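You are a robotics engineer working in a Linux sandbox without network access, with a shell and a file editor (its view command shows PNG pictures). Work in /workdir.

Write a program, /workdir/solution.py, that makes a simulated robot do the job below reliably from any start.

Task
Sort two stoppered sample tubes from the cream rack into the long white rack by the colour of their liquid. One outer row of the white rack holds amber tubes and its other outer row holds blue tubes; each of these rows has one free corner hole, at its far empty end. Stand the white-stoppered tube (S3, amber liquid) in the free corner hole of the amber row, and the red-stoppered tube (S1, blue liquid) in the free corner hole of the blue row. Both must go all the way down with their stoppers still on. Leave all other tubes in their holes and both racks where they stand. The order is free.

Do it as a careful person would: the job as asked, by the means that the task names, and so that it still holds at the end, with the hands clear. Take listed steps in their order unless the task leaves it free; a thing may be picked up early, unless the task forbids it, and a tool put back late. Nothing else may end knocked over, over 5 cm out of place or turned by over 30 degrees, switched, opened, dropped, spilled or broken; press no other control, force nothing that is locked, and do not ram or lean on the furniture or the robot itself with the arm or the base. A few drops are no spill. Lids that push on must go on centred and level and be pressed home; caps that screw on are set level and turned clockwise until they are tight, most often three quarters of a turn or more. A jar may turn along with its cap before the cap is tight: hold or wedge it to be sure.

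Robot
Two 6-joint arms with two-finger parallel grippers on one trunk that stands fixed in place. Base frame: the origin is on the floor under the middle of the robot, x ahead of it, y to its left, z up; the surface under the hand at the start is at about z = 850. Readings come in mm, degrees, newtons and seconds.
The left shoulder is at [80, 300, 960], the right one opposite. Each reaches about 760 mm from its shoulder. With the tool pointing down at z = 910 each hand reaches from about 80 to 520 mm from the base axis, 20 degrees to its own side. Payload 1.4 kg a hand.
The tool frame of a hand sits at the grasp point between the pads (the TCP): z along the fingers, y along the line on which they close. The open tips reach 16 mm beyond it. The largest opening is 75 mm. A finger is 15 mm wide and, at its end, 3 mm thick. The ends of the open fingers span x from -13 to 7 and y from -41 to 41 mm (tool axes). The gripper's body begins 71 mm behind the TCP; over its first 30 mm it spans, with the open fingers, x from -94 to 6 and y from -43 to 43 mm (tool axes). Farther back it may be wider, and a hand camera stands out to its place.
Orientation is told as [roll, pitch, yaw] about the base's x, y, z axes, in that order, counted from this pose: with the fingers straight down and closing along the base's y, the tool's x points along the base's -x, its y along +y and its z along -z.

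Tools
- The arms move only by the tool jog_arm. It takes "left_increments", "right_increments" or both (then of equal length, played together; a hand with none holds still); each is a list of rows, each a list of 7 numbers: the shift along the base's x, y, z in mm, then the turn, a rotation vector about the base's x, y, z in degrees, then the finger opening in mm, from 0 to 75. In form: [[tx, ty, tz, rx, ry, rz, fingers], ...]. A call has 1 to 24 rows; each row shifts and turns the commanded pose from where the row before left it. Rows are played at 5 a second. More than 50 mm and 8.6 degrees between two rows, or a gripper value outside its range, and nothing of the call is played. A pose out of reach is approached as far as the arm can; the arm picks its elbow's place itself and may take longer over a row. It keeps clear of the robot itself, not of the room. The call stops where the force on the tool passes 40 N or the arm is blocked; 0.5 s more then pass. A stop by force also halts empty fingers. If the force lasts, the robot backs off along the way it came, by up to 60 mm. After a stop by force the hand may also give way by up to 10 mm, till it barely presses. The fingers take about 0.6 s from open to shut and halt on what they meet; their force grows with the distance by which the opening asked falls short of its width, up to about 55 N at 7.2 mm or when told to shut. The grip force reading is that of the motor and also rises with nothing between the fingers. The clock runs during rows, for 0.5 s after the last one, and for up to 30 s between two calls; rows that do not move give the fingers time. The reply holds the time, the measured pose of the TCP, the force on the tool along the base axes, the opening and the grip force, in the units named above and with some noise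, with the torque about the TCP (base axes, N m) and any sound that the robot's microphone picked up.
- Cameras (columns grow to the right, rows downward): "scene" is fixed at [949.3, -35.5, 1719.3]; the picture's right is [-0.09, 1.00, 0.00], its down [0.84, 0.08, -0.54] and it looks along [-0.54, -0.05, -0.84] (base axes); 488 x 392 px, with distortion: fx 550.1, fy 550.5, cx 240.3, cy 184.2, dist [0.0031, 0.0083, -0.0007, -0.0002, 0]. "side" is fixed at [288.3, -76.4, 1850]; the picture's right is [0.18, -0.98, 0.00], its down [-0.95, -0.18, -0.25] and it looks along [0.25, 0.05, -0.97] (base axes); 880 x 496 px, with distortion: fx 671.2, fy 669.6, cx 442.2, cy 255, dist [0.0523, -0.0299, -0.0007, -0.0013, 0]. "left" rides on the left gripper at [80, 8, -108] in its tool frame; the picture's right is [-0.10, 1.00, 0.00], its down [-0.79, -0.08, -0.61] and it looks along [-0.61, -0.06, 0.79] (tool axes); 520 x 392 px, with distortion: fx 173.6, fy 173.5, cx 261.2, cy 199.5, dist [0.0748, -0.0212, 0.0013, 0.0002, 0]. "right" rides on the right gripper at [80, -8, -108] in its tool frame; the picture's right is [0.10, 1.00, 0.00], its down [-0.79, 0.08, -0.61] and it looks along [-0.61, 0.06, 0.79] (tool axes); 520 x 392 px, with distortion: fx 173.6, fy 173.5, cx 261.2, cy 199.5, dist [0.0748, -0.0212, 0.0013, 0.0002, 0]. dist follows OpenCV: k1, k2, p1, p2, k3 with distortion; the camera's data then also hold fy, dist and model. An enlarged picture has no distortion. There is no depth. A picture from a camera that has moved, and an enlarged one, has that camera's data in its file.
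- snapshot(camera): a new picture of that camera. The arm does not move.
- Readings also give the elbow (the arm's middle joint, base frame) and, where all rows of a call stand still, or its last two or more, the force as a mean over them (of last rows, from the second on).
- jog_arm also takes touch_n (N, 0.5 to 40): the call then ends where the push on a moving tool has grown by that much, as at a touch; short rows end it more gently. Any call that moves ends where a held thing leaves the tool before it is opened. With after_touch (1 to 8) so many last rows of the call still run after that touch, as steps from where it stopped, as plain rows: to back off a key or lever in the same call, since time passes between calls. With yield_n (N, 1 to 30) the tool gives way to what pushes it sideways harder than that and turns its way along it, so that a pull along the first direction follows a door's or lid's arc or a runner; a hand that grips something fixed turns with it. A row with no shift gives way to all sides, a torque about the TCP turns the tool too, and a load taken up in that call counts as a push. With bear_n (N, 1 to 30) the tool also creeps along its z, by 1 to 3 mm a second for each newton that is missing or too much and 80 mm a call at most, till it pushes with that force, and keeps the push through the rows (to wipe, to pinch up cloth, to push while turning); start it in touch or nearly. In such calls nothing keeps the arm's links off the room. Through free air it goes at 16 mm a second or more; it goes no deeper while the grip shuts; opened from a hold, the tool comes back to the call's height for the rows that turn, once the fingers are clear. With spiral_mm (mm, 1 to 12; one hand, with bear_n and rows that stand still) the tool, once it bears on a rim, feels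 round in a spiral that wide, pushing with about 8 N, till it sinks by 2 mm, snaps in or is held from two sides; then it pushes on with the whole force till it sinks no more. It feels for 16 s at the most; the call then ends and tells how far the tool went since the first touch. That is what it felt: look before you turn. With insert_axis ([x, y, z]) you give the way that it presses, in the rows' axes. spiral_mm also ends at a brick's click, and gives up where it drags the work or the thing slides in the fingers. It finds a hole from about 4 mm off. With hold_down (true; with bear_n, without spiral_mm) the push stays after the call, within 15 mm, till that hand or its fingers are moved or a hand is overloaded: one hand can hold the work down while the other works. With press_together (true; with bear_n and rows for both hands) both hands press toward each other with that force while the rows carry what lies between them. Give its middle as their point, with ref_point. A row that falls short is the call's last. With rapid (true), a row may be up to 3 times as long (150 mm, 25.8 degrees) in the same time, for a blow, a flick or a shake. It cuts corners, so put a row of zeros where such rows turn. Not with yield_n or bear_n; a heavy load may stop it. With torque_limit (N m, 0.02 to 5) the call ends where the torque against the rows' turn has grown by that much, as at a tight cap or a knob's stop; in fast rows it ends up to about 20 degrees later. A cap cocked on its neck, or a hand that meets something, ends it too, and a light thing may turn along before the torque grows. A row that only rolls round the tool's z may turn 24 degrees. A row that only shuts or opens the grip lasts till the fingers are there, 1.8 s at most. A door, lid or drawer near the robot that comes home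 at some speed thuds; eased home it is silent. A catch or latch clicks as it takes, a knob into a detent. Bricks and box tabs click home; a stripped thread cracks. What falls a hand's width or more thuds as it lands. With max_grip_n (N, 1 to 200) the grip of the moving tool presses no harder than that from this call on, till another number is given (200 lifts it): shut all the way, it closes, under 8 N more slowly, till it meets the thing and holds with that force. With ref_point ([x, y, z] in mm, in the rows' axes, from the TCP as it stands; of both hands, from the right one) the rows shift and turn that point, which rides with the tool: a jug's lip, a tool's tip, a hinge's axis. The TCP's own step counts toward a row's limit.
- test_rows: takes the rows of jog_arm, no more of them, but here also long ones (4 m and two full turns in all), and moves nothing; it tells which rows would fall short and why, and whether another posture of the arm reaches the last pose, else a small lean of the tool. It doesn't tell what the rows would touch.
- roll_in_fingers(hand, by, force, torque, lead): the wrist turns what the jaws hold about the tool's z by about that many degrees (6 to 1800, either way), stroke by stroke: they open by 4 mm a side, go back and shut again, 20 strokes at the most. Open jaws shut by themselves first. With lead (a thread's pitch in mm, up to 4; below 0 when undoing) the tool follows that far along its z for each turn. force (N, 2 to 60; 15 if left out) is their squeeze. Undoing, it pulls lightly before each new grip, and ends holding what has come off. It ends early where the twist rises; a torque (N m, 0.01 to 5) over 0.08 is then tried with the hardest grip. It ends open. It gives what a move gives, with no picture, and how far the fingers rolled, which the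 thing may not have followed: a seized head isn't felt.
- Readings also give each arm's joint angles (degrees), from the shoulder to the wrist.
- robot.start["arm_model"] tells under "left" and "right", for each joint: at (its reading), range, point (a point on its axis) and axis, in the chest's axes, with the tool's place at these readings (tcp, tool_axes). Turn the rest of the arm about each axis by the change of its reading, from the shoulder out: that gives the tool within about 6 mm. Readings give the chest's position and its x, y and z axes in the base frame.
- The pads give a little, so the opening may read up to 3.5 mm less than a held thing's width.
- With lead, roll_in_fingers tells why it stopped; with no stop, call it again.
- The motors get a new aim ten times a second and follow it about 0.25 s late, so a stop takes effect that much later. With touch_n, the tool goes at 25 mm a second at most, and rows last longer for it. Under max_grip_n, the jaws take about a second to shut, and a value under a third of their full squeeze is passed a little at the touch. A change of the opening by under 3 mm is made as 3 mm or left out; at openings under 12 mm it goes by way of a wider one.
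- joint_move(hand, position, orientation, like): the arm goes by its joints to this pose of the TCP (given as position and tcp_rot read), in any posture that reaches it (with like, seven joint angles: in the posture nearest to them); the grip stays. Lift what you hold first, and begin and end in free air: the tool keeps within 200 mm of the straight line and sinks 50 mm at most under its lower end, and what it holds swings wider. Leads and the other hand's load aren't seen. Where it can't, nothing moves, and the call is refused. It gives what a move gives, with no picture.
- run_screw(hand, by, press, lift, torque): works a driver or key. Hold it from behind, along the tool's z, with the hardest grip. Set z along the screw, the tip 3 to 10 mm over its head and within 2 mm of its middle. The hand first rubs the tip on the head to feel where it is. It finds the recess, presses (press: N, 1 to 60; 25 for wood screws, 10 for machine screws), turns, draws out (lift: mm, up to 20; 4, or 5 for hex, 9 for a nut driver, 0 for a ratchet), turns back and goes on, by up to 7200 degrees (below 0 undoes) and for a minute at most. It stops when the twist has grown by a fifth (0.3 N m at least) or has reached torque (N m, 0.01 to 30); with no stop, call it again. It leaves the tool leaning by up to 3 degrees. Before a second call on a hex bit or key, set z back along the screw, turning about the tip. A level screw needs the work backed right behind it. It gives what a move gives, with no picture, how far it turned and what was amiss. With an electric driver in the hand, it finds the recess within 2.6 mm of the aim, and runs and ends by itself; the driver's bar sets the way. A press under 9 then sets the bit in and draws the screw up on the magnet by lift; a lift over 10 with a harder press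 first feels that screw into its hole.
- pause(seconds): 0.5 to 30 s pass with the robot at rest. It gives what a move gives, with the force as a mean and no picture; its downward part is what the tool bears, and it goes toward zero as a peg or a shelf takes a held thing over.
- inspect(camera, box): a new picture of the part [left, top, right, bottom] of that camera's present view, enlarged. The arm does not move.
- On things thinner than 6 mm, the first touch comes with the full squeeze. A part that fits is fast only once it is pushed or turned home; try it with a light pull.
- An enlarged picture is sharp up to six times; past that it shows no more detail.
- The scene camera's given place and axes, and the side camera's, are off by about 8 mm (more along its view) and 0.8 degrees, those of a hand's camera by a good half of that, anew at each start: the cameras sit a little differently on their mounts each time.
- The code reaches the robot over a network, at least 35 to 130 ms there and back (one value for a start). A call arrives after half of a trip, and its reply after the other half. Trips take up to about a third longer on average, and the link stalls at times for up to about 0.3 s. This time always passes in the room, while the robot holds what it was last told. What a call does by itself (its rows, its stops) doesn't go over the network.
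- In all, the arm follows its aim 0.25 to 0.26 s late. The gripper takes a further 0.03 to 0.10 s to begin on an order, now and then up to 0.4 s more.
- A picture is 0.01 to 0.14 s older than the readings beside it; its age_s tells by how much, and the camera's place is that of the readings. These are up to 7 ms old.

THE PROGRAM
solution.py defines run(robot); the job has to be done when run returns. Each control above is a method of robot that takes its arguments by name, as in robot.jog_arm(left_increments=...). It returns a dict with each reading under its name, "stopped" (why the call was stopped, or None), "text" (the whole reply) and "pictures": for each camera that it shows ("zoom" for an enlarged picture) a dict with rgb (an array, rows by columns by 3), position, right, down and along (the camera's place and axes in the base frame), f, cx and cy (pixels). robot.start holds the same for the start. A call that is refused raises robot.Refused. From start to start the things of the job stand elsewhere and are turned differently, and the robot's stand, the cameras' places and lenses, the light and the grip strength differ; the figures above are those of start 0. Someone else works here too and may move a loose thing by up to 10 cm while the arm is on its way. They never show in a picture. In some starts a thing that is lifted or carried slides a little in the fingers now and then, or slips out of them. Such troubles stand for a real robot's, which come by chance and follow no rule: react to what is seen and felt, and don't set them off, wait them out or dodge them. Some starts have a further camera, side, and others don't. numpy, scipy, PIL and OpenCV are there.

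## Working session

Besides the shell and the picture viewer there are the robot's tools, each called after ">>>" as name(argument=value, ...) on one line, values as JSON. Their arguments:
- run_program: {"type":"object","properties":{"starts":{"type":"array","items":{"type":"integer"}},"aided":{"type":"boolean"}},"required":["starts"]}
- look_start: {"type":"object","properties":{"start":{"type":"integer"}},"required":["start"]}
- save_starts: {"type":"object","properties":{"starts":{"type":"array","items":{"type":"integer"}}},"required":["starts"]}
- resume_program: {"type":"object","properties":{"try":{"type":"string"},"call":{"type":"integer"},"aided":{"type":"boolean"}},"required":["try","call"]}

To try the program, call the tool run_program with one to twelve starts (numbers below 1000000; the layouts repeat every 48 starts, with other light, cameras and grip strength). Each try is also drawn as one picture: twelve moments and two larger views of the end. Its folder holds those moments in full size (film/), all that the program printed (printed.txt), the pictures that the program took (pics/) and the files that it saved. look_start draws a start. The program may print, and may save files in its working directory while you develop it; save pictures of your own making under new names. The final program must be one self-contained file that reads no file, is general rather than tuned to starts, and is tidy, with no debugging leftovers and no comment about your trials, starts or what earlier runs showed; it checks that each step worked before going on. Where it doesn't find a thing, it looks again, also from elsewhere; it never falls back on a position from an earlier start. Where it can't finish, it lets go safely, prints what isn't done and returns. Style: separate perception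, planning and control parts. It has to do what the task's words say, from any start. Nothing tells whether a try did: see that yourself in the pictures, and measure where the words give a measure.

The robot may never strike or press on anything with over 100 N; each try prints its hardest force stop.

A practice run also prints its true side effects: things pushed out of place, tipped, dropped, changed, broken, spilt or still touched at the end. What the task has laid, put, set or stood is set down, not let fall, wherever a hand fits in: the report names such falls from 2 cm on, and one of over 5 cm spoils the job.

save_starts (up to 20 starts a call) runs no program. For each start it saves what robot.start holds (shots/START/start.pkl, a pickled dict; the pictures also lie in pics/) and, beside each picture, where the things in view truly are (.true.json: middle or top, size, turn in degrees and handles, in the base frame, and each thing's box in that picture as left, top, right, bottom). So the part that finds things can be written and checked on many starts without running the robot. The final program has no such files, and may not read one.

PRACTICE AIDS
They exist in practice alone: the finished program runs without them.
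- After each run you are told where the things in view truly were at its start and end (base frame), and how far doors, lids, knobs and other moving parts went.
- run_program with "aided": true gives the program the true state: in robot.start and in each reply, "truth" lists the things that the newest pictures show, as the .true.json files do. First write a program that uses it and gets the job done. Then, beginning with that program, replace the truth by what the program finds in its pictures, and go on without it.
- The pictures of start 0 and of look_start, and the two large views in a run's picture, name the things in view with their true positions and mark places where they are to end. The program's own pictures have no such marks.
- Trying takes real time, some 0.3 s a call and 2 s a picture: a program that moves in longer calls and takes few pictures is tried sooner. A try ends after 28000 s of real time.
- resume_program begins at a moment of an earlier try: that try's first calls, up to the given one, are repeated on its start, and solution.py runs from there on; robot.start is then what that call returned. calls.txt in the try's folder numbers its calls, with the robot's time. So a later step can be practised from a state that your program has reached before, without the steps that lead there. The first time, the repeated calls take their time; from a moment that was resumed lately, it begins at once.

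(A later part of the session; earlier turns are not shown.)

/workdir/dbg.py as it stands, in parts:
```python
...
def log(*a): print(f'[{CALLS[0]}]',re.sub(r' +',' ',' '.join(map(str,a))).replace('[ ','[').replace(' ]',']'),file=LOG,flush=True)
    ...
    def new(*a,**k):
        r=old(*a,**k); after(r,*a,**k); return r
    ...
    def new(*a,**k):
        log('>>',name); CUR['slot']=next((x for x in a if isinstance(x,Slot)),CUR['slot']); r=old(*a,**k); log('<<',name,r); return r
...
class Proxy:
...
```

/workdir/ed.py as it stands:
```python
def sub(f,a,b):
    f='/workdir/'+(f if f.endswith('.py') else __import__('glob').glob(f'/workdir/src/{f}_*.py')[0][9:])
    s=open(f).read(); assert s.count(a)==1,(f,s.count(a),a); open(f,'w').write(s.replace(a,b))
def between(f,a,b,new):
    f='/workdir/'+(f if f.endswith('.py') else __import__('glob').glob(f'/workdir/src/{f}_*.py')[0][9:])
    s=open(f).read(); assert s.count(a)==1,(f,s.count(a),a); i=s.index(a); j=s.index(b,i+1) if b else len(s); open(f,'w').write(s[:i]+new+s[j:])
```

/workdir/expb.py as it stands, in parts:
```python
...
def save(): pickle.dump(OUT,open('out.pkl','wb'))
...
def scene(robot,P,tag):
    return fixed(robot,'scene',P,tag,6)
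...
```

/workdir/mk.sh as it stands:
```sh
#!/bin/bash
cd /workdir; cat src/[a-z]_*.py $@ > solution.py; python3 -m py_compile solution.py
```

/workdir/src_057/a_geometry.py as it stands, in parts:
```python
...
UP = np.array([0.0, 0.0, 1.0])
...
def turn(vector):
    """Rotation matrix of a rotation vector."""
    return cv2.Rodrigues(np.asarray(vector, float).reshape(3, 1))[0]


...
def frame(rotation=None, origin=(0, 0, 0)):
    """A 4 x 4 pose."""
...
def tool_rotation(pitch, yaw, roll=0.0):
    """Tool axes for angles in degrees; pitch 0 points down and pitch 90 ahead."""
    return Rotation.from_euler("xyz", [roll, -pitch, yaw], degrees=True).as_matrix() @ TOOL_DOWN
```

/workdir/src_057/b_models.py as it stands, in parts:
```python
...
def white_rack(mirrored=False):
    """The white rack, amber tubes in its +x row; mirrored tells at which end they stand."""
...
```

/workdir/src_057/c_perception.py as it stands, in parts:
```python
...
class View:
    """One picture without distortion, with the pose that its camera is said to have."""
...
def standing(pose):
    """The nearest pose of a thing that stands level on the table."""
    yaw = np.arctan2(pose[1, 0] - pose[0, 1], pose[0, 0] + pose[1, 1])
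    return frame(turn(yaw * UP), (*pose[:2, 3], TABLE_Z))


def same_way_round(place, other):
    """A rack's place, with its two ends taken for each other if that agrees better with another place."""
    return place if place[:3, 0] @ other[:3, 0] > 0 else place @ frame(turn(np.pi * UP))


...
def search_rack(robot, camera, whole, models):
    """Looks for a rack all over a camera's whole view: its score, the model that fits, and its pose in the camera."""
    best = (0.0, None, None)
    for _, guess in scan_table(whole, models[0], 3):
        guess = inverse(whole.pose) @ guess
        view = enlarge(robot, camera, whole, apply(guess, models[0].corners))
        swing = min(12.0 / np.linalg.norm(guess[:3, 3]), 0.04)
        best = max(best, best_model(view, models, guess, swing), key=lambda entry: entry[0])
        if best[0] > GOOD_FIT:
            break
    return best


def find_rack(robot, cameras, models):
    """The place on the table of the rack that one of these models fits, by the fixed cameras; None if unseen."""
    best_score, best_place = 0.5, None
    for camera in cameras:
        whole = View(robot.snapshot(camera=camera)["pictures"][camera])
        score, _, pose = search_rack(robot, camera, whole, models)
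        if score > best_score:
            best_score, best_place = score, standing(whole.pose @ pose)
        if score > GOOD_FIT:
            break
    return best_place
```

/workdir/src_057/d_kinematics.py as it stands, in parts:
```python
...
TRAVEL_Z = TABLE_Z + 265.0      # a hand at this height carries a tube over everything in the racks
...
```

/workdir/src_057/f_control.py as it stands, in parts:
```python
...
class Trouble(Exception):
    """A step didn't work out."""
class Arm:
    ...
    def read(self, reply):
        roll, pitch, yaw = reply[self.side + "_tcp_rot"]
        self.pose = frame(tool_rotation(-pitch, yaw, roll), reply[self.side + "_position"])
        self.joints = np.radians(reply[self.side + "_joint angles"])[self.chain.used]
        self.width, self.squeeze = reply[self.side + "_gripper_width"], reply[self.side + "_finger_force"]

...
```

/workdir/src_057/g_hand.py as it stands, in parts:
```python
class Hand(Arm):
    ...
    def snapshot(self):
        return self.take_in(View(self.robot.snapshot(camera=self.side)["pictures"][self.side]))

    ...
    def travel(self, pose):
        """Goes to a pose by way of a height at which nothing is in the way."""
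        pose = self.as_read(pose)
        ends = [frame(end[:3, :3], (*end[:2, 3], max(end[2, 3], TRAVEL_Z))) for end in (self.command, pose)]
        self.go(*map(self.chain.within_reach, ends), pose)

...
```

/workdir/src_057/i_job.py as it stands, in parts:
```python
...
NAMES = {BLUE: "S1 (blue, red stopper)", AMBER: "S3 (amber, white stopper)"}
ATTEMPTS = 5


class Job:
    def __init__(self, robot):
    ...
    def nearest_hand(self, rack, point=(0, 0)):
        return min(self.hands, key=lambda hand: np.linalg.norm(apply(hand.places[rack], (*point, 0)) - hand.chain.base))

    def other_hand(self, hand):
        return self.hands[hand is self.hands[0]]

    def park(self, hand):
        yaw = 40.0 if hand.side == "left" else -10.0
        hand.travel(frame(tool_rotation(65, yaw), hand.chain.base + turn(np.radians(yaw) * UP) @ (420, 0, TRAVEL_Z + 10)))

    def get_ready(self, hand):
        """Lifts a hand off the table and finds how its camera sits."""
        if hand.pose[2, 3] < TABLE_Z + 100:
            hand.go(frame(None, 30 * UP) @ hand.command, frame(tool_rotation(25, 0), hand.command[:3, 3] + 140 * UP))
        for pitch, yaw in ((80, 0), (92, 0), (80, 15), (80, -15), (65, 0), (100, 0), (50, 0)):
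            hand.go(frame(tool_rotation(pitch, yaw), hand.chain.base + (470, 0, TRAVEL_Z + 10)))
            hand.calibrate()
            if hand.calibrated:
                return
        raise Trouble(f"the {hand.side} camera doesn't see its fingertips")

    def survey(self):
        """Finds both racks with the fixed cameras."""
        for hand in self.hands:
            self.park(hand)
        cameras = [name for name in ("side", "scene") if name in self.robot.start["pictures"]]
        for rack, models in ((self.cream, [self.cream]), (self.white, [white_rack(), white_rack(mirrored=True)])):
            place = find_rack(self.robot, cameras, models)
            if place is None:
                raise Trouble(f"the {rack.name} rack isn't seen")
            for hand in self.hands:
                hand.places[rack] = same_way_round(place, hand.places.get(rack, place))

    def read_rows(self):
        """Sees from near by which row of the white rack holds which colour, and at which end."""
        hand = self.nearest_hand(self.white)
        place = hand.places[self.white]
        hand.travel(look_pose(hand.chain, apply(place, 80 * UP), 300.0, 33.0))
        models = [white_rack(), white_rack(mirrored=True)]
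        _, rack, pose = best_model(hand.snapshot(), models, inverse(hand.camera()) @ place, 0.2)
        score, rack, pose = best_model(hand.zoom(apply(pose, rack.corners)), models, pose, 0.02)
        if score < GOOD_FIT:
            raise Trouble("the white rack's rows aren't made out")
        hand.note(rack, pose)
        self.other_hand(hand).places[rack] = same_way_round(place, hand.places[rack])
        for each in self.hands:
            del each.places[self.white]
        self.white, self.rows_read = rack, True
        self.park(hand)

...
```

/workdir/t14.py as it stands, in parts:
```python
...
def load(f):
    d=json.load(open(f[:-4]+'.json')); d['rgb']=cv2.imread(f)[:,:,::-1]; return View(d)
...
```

View /tmp/v.png

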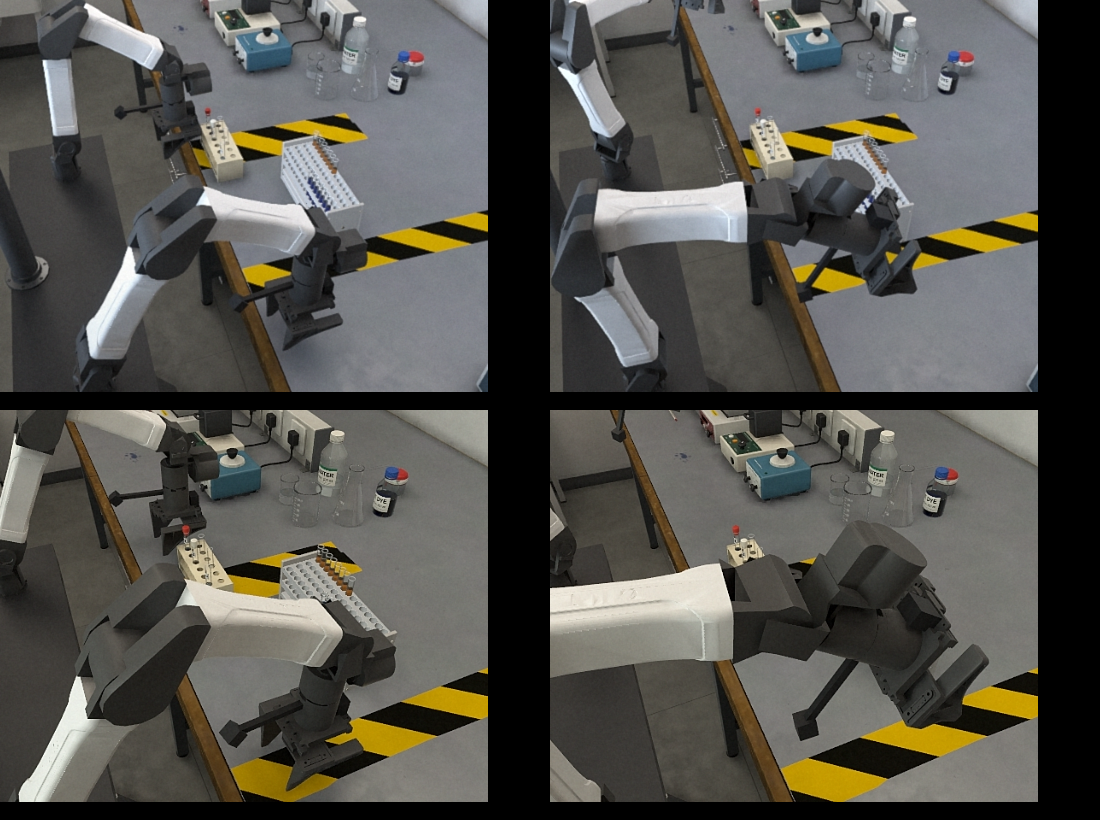

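```bash
cd /workdir && ls shots/3 shots/3/pics; python3 - <<'E'
import json,glob,collections,numpy as np,pickle
j=json.load(open(glob.glob('shots/3/pics/*side*.true.json')[0]))
print(str(j)[:900])
s=pickle.load(open('shots/3/start.pkl','rb'))
print(s['arm_model']['right']['range'])
E
```

```text
shots/3:
pics
start.pkl

shots/3/pics:
000_left.json
000_left.png
000_left.true.json
000_right.json
000_right.png
000_right.true.json
000_scene.json
000_scene.png
000_scene.true.json
000_side.json
000_side.png
000_side.true.json
{'time_s': 0.0, 'things': [{'name': 'sample tube', 'centre': [533.0, 204.0, 905.0], 'size': [12.0, 12.0, 100.0], 'yaw': -90.0, 'tilt': 1, 'foot_top_z': [855.0, 955.0], 'box': [324, 208, 337, 221]}, {'name': 'white rack back row hole 15', 'top': [743.0, -156.0, 887.0], 'size': [14.0, 14.0], 'yaw': -90.0}, {'name': 'sample tube', 'centre': [533.0, 256.0, 905.0], 'size': [12.0, 12.0, 100.0], 'yaw': -90.0, 'tilt': 1, 'foot_top_z': [855.0, 955.0], 'box': [290, 192, 305, 208]}, {'name': 'white rack front row hole 1', 'top': [677.0, 56.0, 887.0], 'size': [14.0, 14.0], 'yaw': -90.0}, {'name': 'tube stopper', 'centre': [533.0, 256.0, 957.0], 'size': [14.0, 14.0, 19.0], 'yaw': -90.0, 'tilt': 1, 'foot_top_z': [947.0, 966.0], 'box': [285, 184, 298, 197]}, {'name': 'glass test tube', 'centre': [558.0, 229.0, 905.0], 'size': [12.0, 12.0, 100.0], 'yaw': -90.0, 'tilt': 1, 'foot_top_z': [855.0, 955.0], '
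[[-148.0, 173.0], [-88.0, 118.0], [0.0, 0.0], [2.0, 175.0], [-88.0, 88.0], [2.0, 178.0], [-118.0, 118.0]]
```

```bash
cd /workdir && python3 - <<'E'
from PIL import Image
import glob
W=Image.new('RGB',(4*390,3*314))
for i,s in enumerate((0,3,5,7,9,14,17,20,25,27,33,37)):
    im=Image.open(glob.glob(f'shots/{s}/pics/*scene.png')[0]).convert('RGB').resize((390,314))
    W.paste(im,(i%4*390,i//4*314))
W.save('/tmp/v.png')
E
```

```text
(no output)
```

View /tmp/v.png

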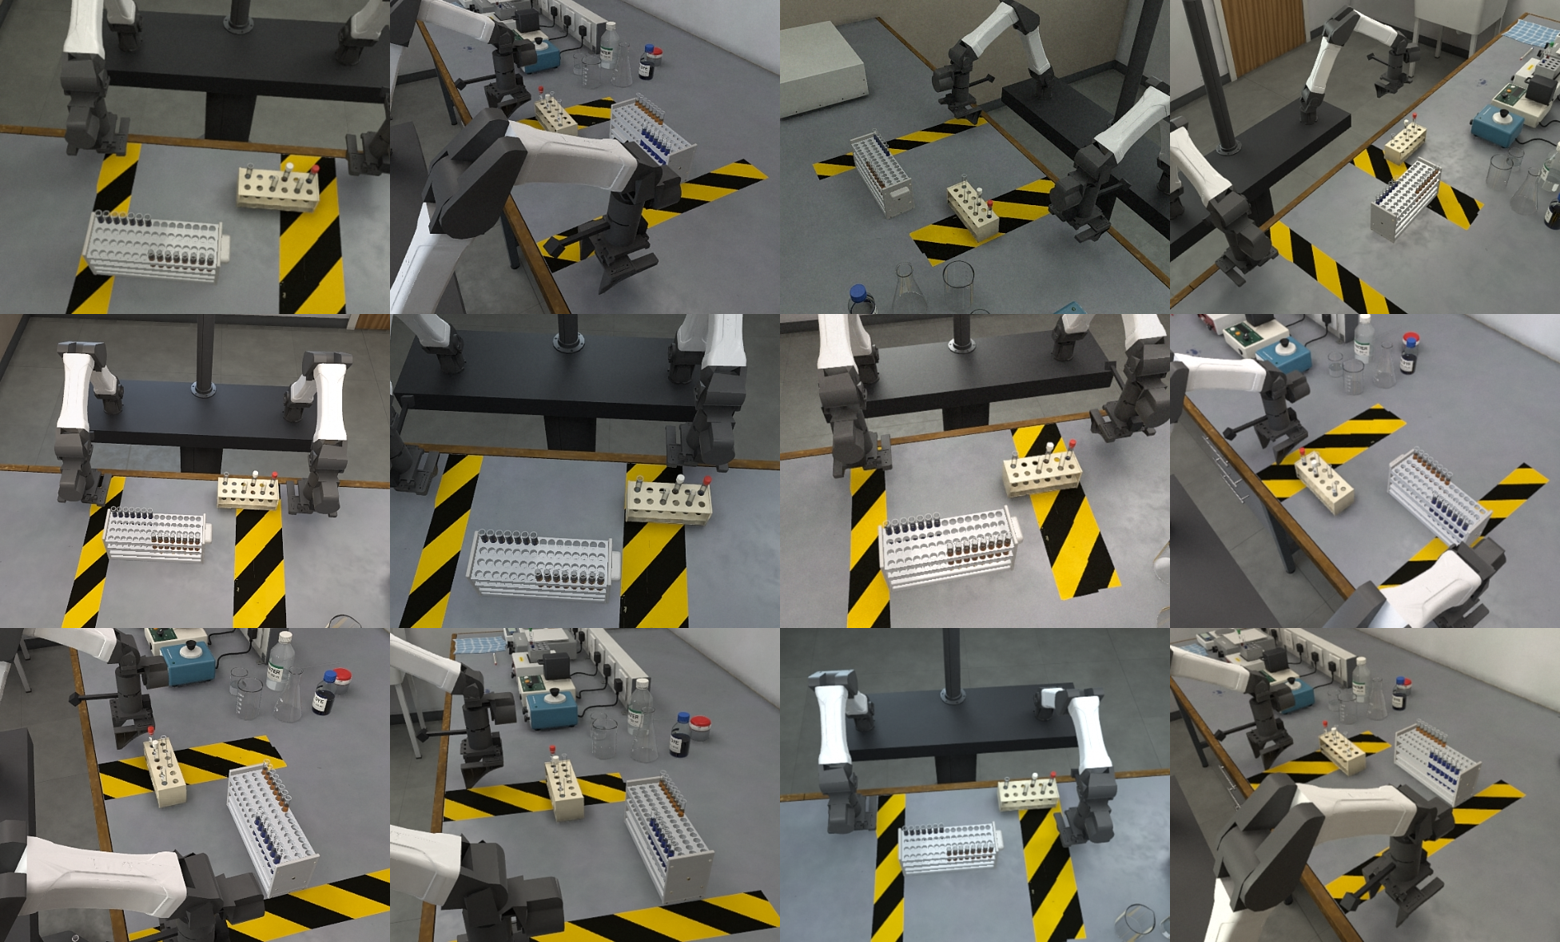

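```bash
cd /workdir && cp -r src src_058 && cat ed.py && python3 - <<'E'
from ed import *
between('i','    def park(self, hand):','    def get_ready','''    def park(self, hand, parking=PARKINGS[0]):
        yaw = getattr(parking, hand.side)
        place = hand.chain.base + turn(np.radians(yaw) * UP) @ (420, 0, TRAVEL_Z + 10)
        hand.travel(frame(tool_rotation(parking.pitch, yaw), place))

''')
between('i','    def survey(self):','    def read_rows','''    def survey(self):
        """Finds both racks with the fixed cameras, moving the arms out of their view, or else with the hands' own."""
        fixed = [name for name in ("side", "scene") if name in self.robot.start["pictures"]]
        missing = {self.cream: [self.cream], self.white: [white_rack(), white_rack(mirrored=True)]}
        for parking in PARKINGS:
            for hand in self.hands:
                self.park(hand, parking)
            for rack, models in list(missing.items()):
                place = find_rack(self.robot, ["left", "right"] if parking.pitch < 45 else fixed, models)
                if place is not None:
                    del missing[rack]
                    for hand in self.hands:
                        hand.places[rack] = same_way_round(place, hand.places.get(rack, place))
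            if not missing:
                return
        raise Trouble(f"the {next(iter(missing)).name} rack isn't seen")

''')
sub('i','ATTEMPTS = 5\n','''ATTEMPTS = 5
Parking = namedtuple("Parking", "left right pitch")     # the arms' bearings and the hands' pitch, in degrees
PARKINGS = [Parking(40, -10, 65), Parking(60, -55, 65), Parking(-10, 10, 25), Parking(10, -10, 40)]
''')
sub('i','''        hand = self.nearest_hand(self.white)
        place = hand.places[self.white]
''','''        hand = self.nearest_hand(self.white)
        self.park(self.other_hand(hand))
        place = hand.places[self.white]
''')
sub('c','''        swing = min(12.0 / np.linalg.norm(guess[:3, 3]), 0.04)
''','''        swing = 0.05 if camera in ("left", "right") else min(12.0 / np.linalg.norm(guess[:3, 3]), 0.04)
''')
sub('c','''fits, by the fixed cameras; None if unseen."""''','''fits; None if these cameras don't show it."""''')
E
cat > x_sur.py <<'E'


def run(robot):
    robot=Proxy(robot); job=Job(robot)
    for h in job.hands: job.get_ready(h)
    for k,parking in enumerate(PARKINGS):
        for h in job.hands: job.park(h,parking)
        for cam in (['left','right'] if parking.pitch<45 else ['scene']):
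            whole=View(robot.snapshot(camera=cam)['pictures'][cam])
            for models in ([job.cream],[white_rack(), white_rack(mirrored=True)]):
                s,_,pose=search_rack(robot,cam,whole,models)
                print(k,cam[0],models[0].name[0],round(s,2),(standing(whole.pose@pose)[:2,3]).round().astype(int) if s>.5 else '',end='; ')
    for h in job.hands: job.park(h)
E
./mk.sh dbg.py x_sur.py
```

```text
def sub(f,a,b):
    f='/workdir/'+(f if f.endswith('.py') else __import__('glob').glob(f'/workdir/src/{f}_*.py')[0][9:])
    s=open(f).read(); assert s.count(a)==1,(f,s.count(a),a); open(f,'w').write(s.replace(a,b))
def between(f,a,b,new):
    f='/workdir/'+(f if f.endswith('.py') else __import__('glob').glob(f'/workdir/src/{f}_*.py')[0][9:])
    s=open(f).read(); assert s.count(a)==1,(f,s.count(a),a); i=s.index(a); j=s.index(b,i+1) if b else len(s); open(f,'w').write(s[:i]+new+s[j:])
```

>>> run_program(starts=[23,38,3,37,5,16])

```text
start 23: the program ran to its end; ended at 75 s after 46 calls; force stops 0; side effects: none; picture: runs/059_start23/film.png
truly, at the start (base frame, mm): sample tube middle [432.0, 254.0, 905.0], turned -90.0 degrees; white rack back row hole 15 top [642.0, -106.0, 887.0], turned -90.0 degrees; sample tube middle [432.0, 306.0, 905.0], turned -90.0 degrees; white rack front row hole 1 top [576.0, 106.0, 887.0], turned -90.0 degrees; tube stopper middle [432.0, 306.0, 957.0], turned -90.0 degrees; cream tube rack middle [445.0, 240.0, 881.0], turned -90.0 degrees; glass test tube middle [457.0, 279.0, 905.0], turned -90.0 degrees; tube stopper middle [432.0, 254.0, 957.0], turned -90.0 degrees; glass test tube middle [457.0, 228.0, 905.0], turned -90.0 degrees; blank tube middle [432.0, 176.0, 905.0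], turned -90.0 degrees; glass test tube middle [578.0, -106.0, 937.0], turned -90.0 degrees; glass test tube middle [578.0, -91.0, 937.0], turned -90.0 degrees; glass test tube middle [578.0, -76.0, 937.0], turned -90.0 degrees; glass test tube middle [578.0, -61.0, 937.0], turned -90.0 degrees; glass test tube middle [577.0, -45.0, 937.0], turned -90.0 degrees; glass test tube middle [577.0, -30.0, 937.0], turned -90.0 degrees
truly, at the end (base frame, mm): sample tube middle [432.0, 254.0, 905.0], turned -90.0 degrees; white rack back row hole 15 top [642.0, -106.0, 887.0], turned -90.0 degrees; sample tube middle [432.0, 306.0, 905.0], turned -90.0 degrees; white rack front row hole 1 top [576.0, 106.0, 887.0], turned -90.0 degrees; tube stopper middle [432.0, 306.0, 957.0], turned -90.0 degrees; controller power switch middle [687.0, -544.0, 913.0], turned to -9.0 degrees (shut -9.0, open 9.0); glass test tube middle [578.0, -106.0, 937.0], turned -90.0 degrees; glass test tube middle [578.0, -91.0, 937.0], turned -90.0 degrees; vortex mixer speed dial middle [628.0, 648.0, 883.0], turned to 0.0 degrees (shut 0.0, open 140.0); glass test tube middle [578.0, -76.0, 937.0], turned -90.0 degrees; tube stopper middle [432.0, 254.0, 957.0], turned -90.0 degrees; glass test tube middle [578.0, -61.0, 937.0], turned -90.0 degrees; vortex mixer mode dial middle [628.0, 703.0, 883.0], turned to 50.0 degrees (shut 0.0, open 100.0); controller test button middle [685.0, -609.0, 909.0], slid to -0.0 (shut 0.0, open 2.0); glass test tube middle [457.0, 279.0, 905.0], turned -90.0 degrees; glass test tube middle [577.0, -45.0, 937.0], turned -90.0 degrees
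truly, parts that move: controller power switch turns from -9 (shut) to 9 (open) degrees: -9 at the start, -9 to -9 on the way, -9 at the end; vortex mixer speed dial turns from 0 (shut) to 140 (open) degrees: 0 at the start, 0 to 0 on the way, 0 at the end; vortex mixer mode dial turns from 0 (shut) to 100 (open) degrees: 50 at the start, 50 to 50 on the way, 50 at the end; controller test button slides from 0 (shut) to 2 (open) mm: -0 at the start, -0 to -0 on the way, -0 at the end; controller reset button slides from 0 (shut) to 2 (open) mm: -0 at the start, -0 to -0 on the way, -0 at the end
0 s c 0.84 [441 222]; 0 s w 0.39 ; 1 s c 0.85 [441 222]; 1 s w 0.91 [602 -22]; 2 l c 0.8 [440 242]; 2 l w 0.84 [594  -3]; 2 r c 0.84 [456 243]; 2 r w 0.53 [877 619]; 3 l c 0.35 ; 3 l w 0.44 ; 3 r c 0.35 ; 3 r w 0.26 ;

start 38: the program ran to its end; ended at 75 s after 51 calls; force stops 0; side effects: none; picture: runs/059_start38/film.png
truly, at the start (base frame, mm): sample tube middle [437.0, 161.0, 905.0], turned -90.0 degrees; sample tube middle [437.0, 213.0, 905.0], turned -90.0 degrees; white rack front row hole 1 top [581.0, 13.0, 887.0], turned -90.0 degrees; tube stopper middle [437.0, 213.0, 957.0], turned -90.0 degrees; glass test tube middle [462.0, 186.0, 905.0], turned -90.0 degrees; tube stopper middle [437.0, 161.0, 957.0], turned -90.0 degrees; cream tube rack middle [450.0, 147.0, 881.0], turned -90.0 degrees; glass test tube middle [462.0, 135.0, 905.0], turned -90.0 degrees; glass test tube middle [583.0, -199.0, 937.0], turned -90.0 degrees; blank tube middle [437.0, 83.0, 905.0], turned -90.0 degrees; glass test tube middle [583.0, -184.0, 937.0], turned -90.0 degrees; glass test tube middle [583.0, -169.0, 937.0], turned -90.0 degrees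; glass test tube middle [583.0, -154.0, 937.0], turned -90.0 degrees; glass test tube middle [582.0, -138.0, 937.0], turned -90.0 degrees; glass test tube middle [582.0, -123.0, 937.0], turned -90.0 degrees; vortex mixer speed dial middle [578.0, 498.0, 883.0], turned to 0.0 degrees (shut 0.0, open 140.0)
truly, at the end (base frame, mm): sample tube middle [437.0, 161.0, 905.0], turned -90.0 degrees; white rack back row hole 15 top [647.0, -199.0, 887.0], turned -90.0 degrees; sample tube middle [437.0, 213.0, 905.0], turned -90.0 degrees; white rack front row hole 1 top [581.0, 13.0, 887.0], turned -90.0 degrees; glass test tube middle [583.0, -199.0, 937.0], turned -90.0 degrees; glass test tube middle [583.0, -184.0, 937.0], turned -90.0 degrees; glass test tube middle [583.0, -169.0, 937.0], turned -90.0 degrees; glass test tube middle [583.0, -154.0, 937.0], turned -90.0 degrees; vortex mixer mode dial middle [578.0, 553.0, 883.0], turned to 50.0 degrees (shut 0.0, open 100.0); glass test tube middle [582.0, -138.0, 937.0], turned -90.0 degrees; vortex mixer speed dial middle [578.0, 498.0, 883.0], turned to 0.0 degrees (shut 0.0, open 140.0); glass test tube middle [582.0, -123.0, 937.0], turned -90.0 degrees; colorimeter filter dial middle [614.0, 684.0, 921.0], turned to 0.0 degrees (shut 0.0, open 110.0); colorimeter power switch middle [579.0, 680.0, 881.0], turned to -9.0 degrees (shut -9.0, open 9.0); glass test tube middle [582.0, -108.0, 937.0], turned -90.0 degrees; vortex mixer cup middle [677.0, 525.0, 951.0], slid to -0.0 (shut 0.0, open 3.0)
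truly, parts that move: vortex mixer speed dial turns from 0 (shut) to 140 (open) degrees: 0 at the start, 0 to 0 on the way, 0 at the end; vortex mixer mode dial turns from 0 (shut) to 100 (open) degrees: 50 at the start, 50 to 50 on the way, 50 at the end; colorimeter filter dial turns from 0 (shut) to 110 (open) degrees: 0 at the start, 0 to 0 on the way, 0 at the end; colorimeter power switch turns from -9 (shut) to 9 (open) degrees: -9 at the start, -9 to -9 on the way, -9 at the end; vortex mixer cup slides from 0 (shut) to 3 (open) mm: -0 at the start, -0 to -0 on the way, -0 at the end; colorimeter read button slides from 0 (shut) to 2 (open) mm: -0 at the start, -0 to -0 on the way, -0 at the end; colorimeter zero button slides from 0 (shut) to 2 (open) mm: -0 at the start, -0 to -0 on the way, -0 at the end; block heater temperature dial turns from 0 (shut) to 110 (open) degrees: 0 at the start, 0 to 0 on the way, 0 at the end
0 s c 0.31 ; 0 s w 0.3 ; 1 s c 0.86 [443 138]; 1 s w 1.01 [607 -98]; 2 l c 0.84 [459 142]; 2 l w 1.02 [624 -94]; 2 r c 0.54 [ 559 -289]; 2 r w 0.23 ; 3 l c 0.41 ; 3 l w 0.26 ; 3 r c 0.6 [ 691 -324]; 3 r w 0.28 ;

start 3: the program ran to its end; ended at 72 s after 46 calls; force stops 0; side effects: none; picture: runs/059_start3/film.png
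truly, at the start (base frame, mm): sample tube middle [533.0, 204.0, 905.0], turned -90.0 degrees; white rack back row hole 15 top [743.0, -156.0, 887.0], turned -90.0 degrees; sample tube middle [533.0, 256.0, 905.0], turned -90.0 degrees; white rack front row hole 1 top [677.0, 56.0, 887.0], turned -90.0 degrees; tube stopper middle [533.0, 256.0, 957.0], turned -90.0 degrees; glass test tube middle [558.0, 229.0, 905.0], turned -90.0 degrees; tube stopper middle [533.0, 204.0, 957.0], turned -90.0 degrees; cream tube rack middle [546.0, 190.0, 881.0], turned -90.0 degrees; glass test tube middle [558.0, 178.0, 905.0], turned -90.0 degrees; blank tube middle [533.0, 126.0, 905.0], turned -90.0 degrees; glass test tube middle [679.0, -156.0, 937.0], turned -90.0 degrees; glass test tube middle [679.0, -141.0, 937.0], turned -90.0 degrees; glass test tube middle [679.0, -126.0, 937.0], turned -90.0 degrees; glass test tube middle [679.0, -111.0, 937.0], turned -90.0 degrees; vortex mixer speed dial middle [578.0, 598.0, 883.0], turned to 0.0 degrees (shut 0.0, open 140.0); glass test tube middle [678.0, -95.0, 937.0], turned -90.0 degrees
truly, at the end (base frame, mm): sample tube middle [533.0, 204.0, 905.0], turned -90.0 degrees; white rack back row hole 15 top [743.0, -156.0, 887.0], turned -90.0 degrees; sample tube middle [533.0, 256.0, 905.0], turned -90.0 degrees; white rack front row hole 1 top [677.0, 56.0, 887.0], turned -90.0 degrees; vortex mixer speed dial middle [578.0, 598.0, 883.0], turned to 0.0 degrees (shut 0.0, open 140.0); vortex mixer mode dial middle [578.0, 653.0, 883.0], turned to 50.0 degrees (shut 0.0, open 100.0); controller power switch middle [637.0, -594.0, 913.0], turned to -9.0 degrees (shut -9.0, open 9.0); glass test tube middle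 [679.0, -156.0, 937.0], turned -90.0 degrees; vortex mixer cup middle [677.0, 625.0, 951.0], slid to -0.0 (shut 0.0, open 3.0); glass test tube middle [679.0, -141.0, 937.0], turned -90.0 degrees; glass test tube middle [679.0, -126.0, 937.0], turned -90.0 degrees; vortex mixer middle [665.0, 625.0, 893.0], turned -90.0 degrees; glass test tube middle [679.0, -111.0, 937.0], turned -90.0 degrees; colorimeter filter dial middle [614.0, 784.0, 921.0], turned to 0.0 degrees (shut 0.0, open 110.0); colorimeter power switch middle [579.0, 780.0, 881.0], turned to -9.0 degrees (shut -9.0, open 9.0); glass test tube middle [678.0, -95.0, 937.0], turned -90.0 degrees
truly, parts that move: vortex mixer speed dial turns from 0 (shut) to 140 (open) degrees: 0 at the start, 0 to 0 on the way, 0 at the end; vortex mixer mode dial turns from 0 (shut) to 100 (open) degrees: 50 at the start, 50 to 50 on the way, 50 at the end; vortex mixer cup slides from 0 (shut) to 3 (open) mm: -0 at the start, -0 to -0 on the way, -0 at the end; controller power switch turns from -9 (shut) to 9 (open) degrees: -9 at the start, -9 to -9 on the way, -9 at the end; colorimeter filter dial turns from 0 (shut) to 110 (open) degrees: 0 at the start, 0 to 0 on the way, 0 at the end; colorimeter power switch turns from -9 (shut) to 9 (open) degrees: -9 at the start, -9 to -9 on the way, -9 at the end; controller test button slides from 0 (shut) to 2 (open) mm: -0 at the start, -0 to -0 on the way, -0 at the end
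0 s c 0.49 ; 0 s w 0.12 ; 1 s c 0.81 [548 200]; 1 s w 0.95 [712 -40]; 2 l c 0.85 [550 188]; 2 l w 0.79 [693 -64]; 2 r c 0.86 [566 203]; 2 r w 0.37 ; 3 l c 0.82 [538 205]; 3 l w 0.44 ; 3 r c 0.27 ; 3 r w 0.33 ;

start 37: the program ran to its end; ended at 79 s after 46 calls; force stops 0; side effects: none; picture: runs/059_start37/film.png
truly, at the start (base frame, mm): sample tube middle [608.0, 204.0, 905.0], turned -90.0 degrees; white rack back row hole 15 top [818.0, -156.0, 887.0], turned -90.0 degrees; sample tube middle [608.0, 256.0, 905.0], turned -90.0 degrees; white rack front row hole 1 top [752.0, 56.0, 887.0], turned -90.0 degrees; tube stopper middle [608.0, 256.0, 957.0], turned -90.0 degrees; tube stopper middle [608.0, 204.0, 957.0], turned -90.0 degrees; glass test tube middle [633.0, 229.0, 905.0], turned -90.0 degrees; cream tube rack middle [621.0, 190.0, 881.0], turned -90.0 degrees; glass test tube middle [633.0, 178.0, 905.0], turned -90.0 degrees; blank tube middle [608.0, 126.0, 905.0], turned -90.0 degrees; vortex mixer speed dial middle [578.0, 598.0, 883.0], turned to 0.0 degrees (shut 0.0, open 140.0); controller power switch middle [637.0, -594.0, 913.0], turned to -9.0 degrees (shut -9.0, open 9.0); glass test tube middle [754.0, -156.0, 937.0], turned -90.0 degrees; glass test tube middle [754.0, -141.0, 937.0], turned -90.0 degrees; vortex mixer mode dial middle [578.0, 653.0, 883.0], turned to 50.0 degrees (shut 0.0, open 100.0); lab beaker middle [780.0, 390.0, 897.0], turned -70.0 degrees
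truly, at the end (base frame, mm): sample tube middle [608.0, 204.0, 905.0], turned -90.0 degrees; white rack back row hole 15 top [818.0, -156.0, 887.0], turned -90.0 degrees; sample tube middle [608.0, 256.0, 905.0], turned -90.0 degrees; white rack front row hole 1 top [752.0, 56.0, 887.0], turned -90.0 degrees; vortex mixer speed dial middle [578.0, 598.0, 883.0], turned to 0.0 degrees (shut 0.0, open 140.0); vortex mixer mode dial middle [578.0, 653.0, 883.0], turned to 50.0 degrees (shut 0.0, open 100.0); controller power switch middle [637.0, -594.0, 913.0], turned to -9.0 degrees (shut -9.0, open 9.0); vortex mixer cup middle [677.0, 625.0, 951.0], slid to -0.0 (shut 0.0, open 3.0); vortex mixer middle [665.0, 625.0, 893.0], turned -90.0 degrees; colorimeter filter dial middle [614.0, 784.0, 921.0], turned to 0.0 degrees (shut 0.0, open 110.0); colorimeter power switch middle [579.0, 780.0, 881.0], turned to -9.0 degrees (shut -9.0, open 9.0); controller test button middle [635.0, -659.0, 909.0], slid to -0.0 (shut 0.0, open 2.0); glass test tube middle [754.0, -156.0, 937.0], turned -90.0 degrees; glass test tube middle [754.0, -141.0, 937.0], turned -90.0 degrees; colorimeter read button middle [610.0, 839.0, 912.0], slid to -0.0 (shut 0.0, open 2.0); glass test tube middle [754.0, -126.0, 937.0], turned -90.0 degrees
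truly, parts that move: vortex mixer speed dial turns from 0 (shut) to 140 (open) degrees: 0 at the start, 0 to 0 on the way, 0 at the end; controller power switch turns from -9 (shut) to 9 (open) degrees: -9 at the start, -9 to -9 on the way, -9 at the end; vortex mixer mode dial turns from 0 (shut) to 100 (open) degrees: 50 at the start, 50 to 50 on the way, 50 at the end; vortex mixer cup slides from 0 (shut) to 3 (open) mm: -0 at the start, -0 to -0 on the way, -0 at the end; colorimeter filter dial turns from 0 (shut) to 110 (open) degrees: 0 at the start, 0 to 0 on the way, 0 at the end; colorimeter power switch turns from -9 (shut) to 9 (open) degrees: -9 at the start, -9 to -9 on the way, -9 at the end; controller test button slides from 0 (shut) to 2 (open) mm: -0 at the start, -0 to -0 on the way, -0 at the end; colorimeter read button slides from 0 (shut) to 2 (open) mm: -0 at the start, -0 to -0 on the way, -0 at the end
0 s c 0.83 [639 178]; 0 s w 0.29 ; 1 s c 0.85 [639 179]; 1 s w 0.88 [800 -63]; 2 l c 0.85 [615 196]; 2 l w 0.39 ; 2 r c 0.82 [645 194]; 2 r w 0.33 ; 3 l c 0.84 [622 192]; 3 l w 0.22 ; 3 r c 0.48 ; 3 r w 0.41 ;

start 5: the program ran to its end; ended at 77 s after 44 calls; force stops 0; side effects: none; picture: runs/059_start5/film.png
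truly, at the start (base frame, mm): sample tube middle [611.0, 104.0, 905.0], turned -90.0 degrees; white rack back row hole 15 top [821.0, -256.0, 887.0], turned -90.0 degrees; sample tube middle [611.0, 156.0, 905.0], turned -90.0 degrees; white rack front row hole 1 top [755.0, -44.0, 887.0], turned -90.0 degrees; vortex mixer speed dial middle [578.0, 498.0, 883.0], turned to 0.0 degrees (shut 0.0, open 140.0); tube stopper middle [611.0, 156.0, 957.0], turned -90.0 degrees; glass test tube middle [636.0, 129.0, 905.0], turned -90.0 degrees; tube stopper middle [611.0, 104.0, 957.0], turned -90.0 degrees; vortex mixer mode dial middle [578.0, 553.0, 883.0], turned to 50.0 degrees (shut 0.0, open 100.0); cream tube rack middle [624.0, 90.0, 881.0], turned -90.0 degrees; glass test tube middle [636.0, 78.0, 905.0], turned -90.0 degrees; blank tube middle [611.0, 26.0, 905.0], turned -90.0 degrees; vortex mixer middle [665.0, 525.0, 893.0], turned -90.0 degrees; vortex mixer cup middle [677.0, 525.0, 951.0], slid to -0.0 (shut 0.0, open 3.0); glass test tube middle [757.0, -256.0, 937.0], turned -90.0 degrees; glass test tube middle [757.0, -241.0, 937.0], turned -90.0 degrees
truly, at the end (base frame, mm): sample tube middle [611.0, 104.0, 905.0], turned -90.0 degrees; white rack back row hole 15 top [821.0, -256.0, 887.0], turned -90.0 degrees; sample tube middle [611.0, 156.0, 905.0], turned -90.0 degrees; white rack front row hole 1 top [755.0, -44.0, 887.0], turned -90.0 degrees; vortex mixer mode dial middle [578.0, 553.0, 883.0], turned to 50.0 degrees (shut 0.0, open 100.0); vortex mixer speed dial middle [578.0, 498.0, 883.0], turned to 0.0 degrees (shut 0.0, open 140.0); colorimeter filter dial middle [614.0, 684.0, 921.0], turned to 0.0 degrees (shut 0.0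, open 110.0); colorimeter power switch middle [579.0, 680.0, 881.0], turned to -9.0 degrees (shut -9.0, open 9.0); vortex mixer cup middle [677.0, 525.0, 951.0], slid to -0.0 (shut 0.0, open 3.0); colorimeter read button middle [610.0, 739.0, 912.0], slid to -0.0 (shut 0.0, open 2.0); glass test tube middle [757.0, -256.0, 937.0], turned -90.0 degrees; vortex mixer middle [665.0, 525.0, 893.0], turned -90.0 degrees; colorimeter zero button middle [610.0, 777.0, 912.0], slid to -0.0 (shut 0.0, open 2.0); glass test tube middle [757.0, -241.0, 937.0], turned -90.0 degrees; glass test tube middle [757.0, -226.0, 937.0], turned -90.0 degrees; glass test tube middle [757.0, -211.0, 937.0], turned -90.0 degrees
truly, parts that move: vortex mixer speed dial turns from 0 (shut) to 140 (open) degrees: 0 at the start, 0 to 0 on the way, 0 at the end; vortex mixer mode dial turns from 0 (shut) to 100 (open) degrees: 50 at the start, 50 to 50 on the way, 50 at the end; vortex mixer cup slides from 0 (shut) to 3 (open) mm: -0 at the start, -0 to -0 on the way, -0 at the end; colorimeter power switch turns from -9 (shut) to 9 (open) degrees: -9 at the start, -9 to -9 on the way, -9 at the end; controller power switch turns from -9 (shut) to 9 (open) degrees: -9 at the start, -9 to -9 on the way, -9 at the end; controller test button slides from 0 (shut) to 2 (open) mm: -0 at the start, -0 to -0 on the way, -0 at the end; controller reset button slides from 0 (shut) to 2 (open) mm: -0 at the start, -0 to -0 on the way, -0 at the end; colorimeter filter dial turns from 0 (shut) to 110 (open) degrees: 0 at the start, 0 to 0 on the way, 0 at the end
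0 s c 0.88 [643  79]; 0 s w 0.81 [ 805 -167]; 1 s c 0.88 [643  79]; 1 s w 0.81 [ 805 -166]; 2 l c 0.81 [621  94]; 2 l w 0.32 ; 2 r c 0.83 [617  81]; 2 r w 0.45 ; 3 l c 0.85 [625  92]; 3 l w 0.3 ; 3 r c 0.59 [ 724 -326]; 3 r w 1.0 [ 779 -154];

start 16: the program ran to its end; ended at 67 s after 42 calls; force stops 0; side effects: none; picture: runs/059_start16/film.png
truly, at the start (base frame, mm): sample tube middle [437.0, 281.0, 905.0], turned -90.0 degrees; white rack back row hole 15 top [647.0, -79.0, 887.0], turned -90.0 degrees; sample tube middle [437.0, 333.0, 905.0], turned -90.0 degrees; white rack front row hole 1 top [581.0, 133.0, 887.0], turned -90.0 degrees; cream tube rack middle [450.0, 267.0, 881.0], turned -90.0 degrees; tube stopper middle [437.0, 281.0, 957.0], turned -90.0 degrees; tube stopper middle [437.0, 333.0, 957.0], turned -90.0 degrees; glass test tube middle [462.0, 306.0, 905.0], turned -90.0 degrees; glass test tube middle [462.0, 255.0, 905.0], turned -90.0 degrees; blank tube middle [437.0, 203.0, 905.0], turned -90.0 degrees; glass test tube middle [583.0, -79.0, 937.0], turned -90.0 degrees; glass test tube middle [583.0, -64.0, 937.0], turned -90.0 degrees; glass test tube middle [583.0, -49.0, 937.0], turned -90.0 degrees; glass test tube middle [583.0, -34.0, 937.0], turned -90.0 degrees; glass test tube middle [582.0, -18.0, 937.0], turned -90.0 degrees; glass test tube middle [582.0, -3.0, 937.0], turned -90.0 degrees
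truly, at the end (base frame, mm): sample tube middle [437.0, 281.0, 905.0], turned -90.0 degrees; white rack back row hole 15 top [647.0, -79.0, 887.0], turned -90.0 degrees; sample tube middle [437.0, 333.0, 905.0], turned -90.0 degrees; white rack front row hole 1 top [581.0, 133.0, 887.0], turned -90.0 degrees; tube stopper middle [437.0, 333.0, 957.0], turned -90.0 degrees; vortex mixer speed dial middle [578.0, 598.0, 883.0], turned to 0.0 degrees (shut 0.0, open 140.0); vortex mixer mode dial middle [578.0, 653.0, 883.0], turned to 50.0 degrees (shut 0.0, open 100.0); tube stopper middle [437.0, 281.0, 957.0], turned -90.0 degrees; vortex mixer cup middle [677.0, 625.0, 951.0], slid to -0.0 (shut 0.0, open 3.0); controller power switch middle [637.0, -594.0, 913.0], turned to -9.0 degrees (shut -9.0, open 9.0); glass test tube middle [462.0, 306.0, 905.0], turned -90.0 degrees; vortex mixer middle [665.0, 625.0, 893.0], turned -90.0 degrees; glass test tube middle [583.0, -79.0, 937.0], turned -90.0 degrees; colorimeter filter dial middle [614.0, 784.0, 921.0], turned to 0.0 degrees (shut 0.0, open 110.0); colorimeter power switch middle [579.0, 780.0, 881.0], turned to -9.0 degrees (shut -9.0, open 9.0); glass test tube middle [583.0, -64.0, 937.0], turned -90.0 degrees
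truly, parts that move: vortex mixer speed dial turns from 0 (shut) to 140 (open) degrees: 0 at the start, 0 to 0 on the way, 0 at the end; vortex mixer mode dial turns from 0 (shut) to 100 (open) degrees: 50 at the start, 50 to 50 on the way, 50 at the end; vortex mixer cup slides from 0 (shut) to 3 (open) mm: -0 at the start, -0 to -0 on the way, -0 at the end; controller power switch turns from -9 (shut) to 9 (open) degrees: -9 at the start, -9 to -9 on the way, -9 at the end; colorimeter filter dial turns from 0 (shut) to 110 (open) degrees: 0 at the start, 0 to 0 on the way, 0 at the end; colorimeter power switch turns from -9 (shut) to 9 (open) degrees: -9 at the start, -9 to -9 on the way, -9 at the end; colorimeter read button slides from 0 (shut) to 2 (open) mm: -0 at the start, -0 to -0 on the way, -0 at the end
0 s c 0.85 [481 252]; 0 s w 0.68 [639  10]; 1 s c 0.86 [481 253]; 1 s w 0.95 [638   7]; 2 l c 0.79 [450 269]; 2 l w 0.8 [598  22]; 2 r c 0.82 [452 262]; 2 r w 0.82 [609  18]; 3 l c 0.31 ; 3 l w 0.26 ; 3 r c 0.33 ; 3 r w 0.29 ;
```

```bash
cd /workdir && python3 - <<'E'
import glob,re,numpy as np
r={}
for f in glob.glob('runs/05[0-8]_*/log.txt'):
    L=open(f).read().splitlines(); sc=[]
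    for l in L:
        m=re.search(r'models \[(.*)\]',l)
        if m: sc+=[float(x) for x in m[1].split(',')]
        m=re.search(r'search (\w+) (\w+)',l)
        if m: r.setdefault(m.groups(),[]).append(max(sc or [0])); sc=[]
        if ' pick' in l or 'contents' in l: sc=[]
for k,v in r.items(): print(k,len(v),np.sort(v)[:12])
E
```

```text
('side', 'cream') 106 [0.76 0.78 0.8  0.8  0.8  0.8  0.8  0.8  0.81 0.81 0.82 0.82]
('side', 'white') 106 [0.63 0.66 0.67 0.69 0.69 0.7  0.71 0.72 0.72 0.72 0.72 0.72]
('scene', 'cream') 13 [0.21 0.33 0.34 0.34 0.35 0.8  0.83 0.83 0.83 0.84 0.84 0.88]
('scene', 'white') 8 [0.4  0.41 0.42 0.48 0.5  0.8  0.81 1.1 ]
```

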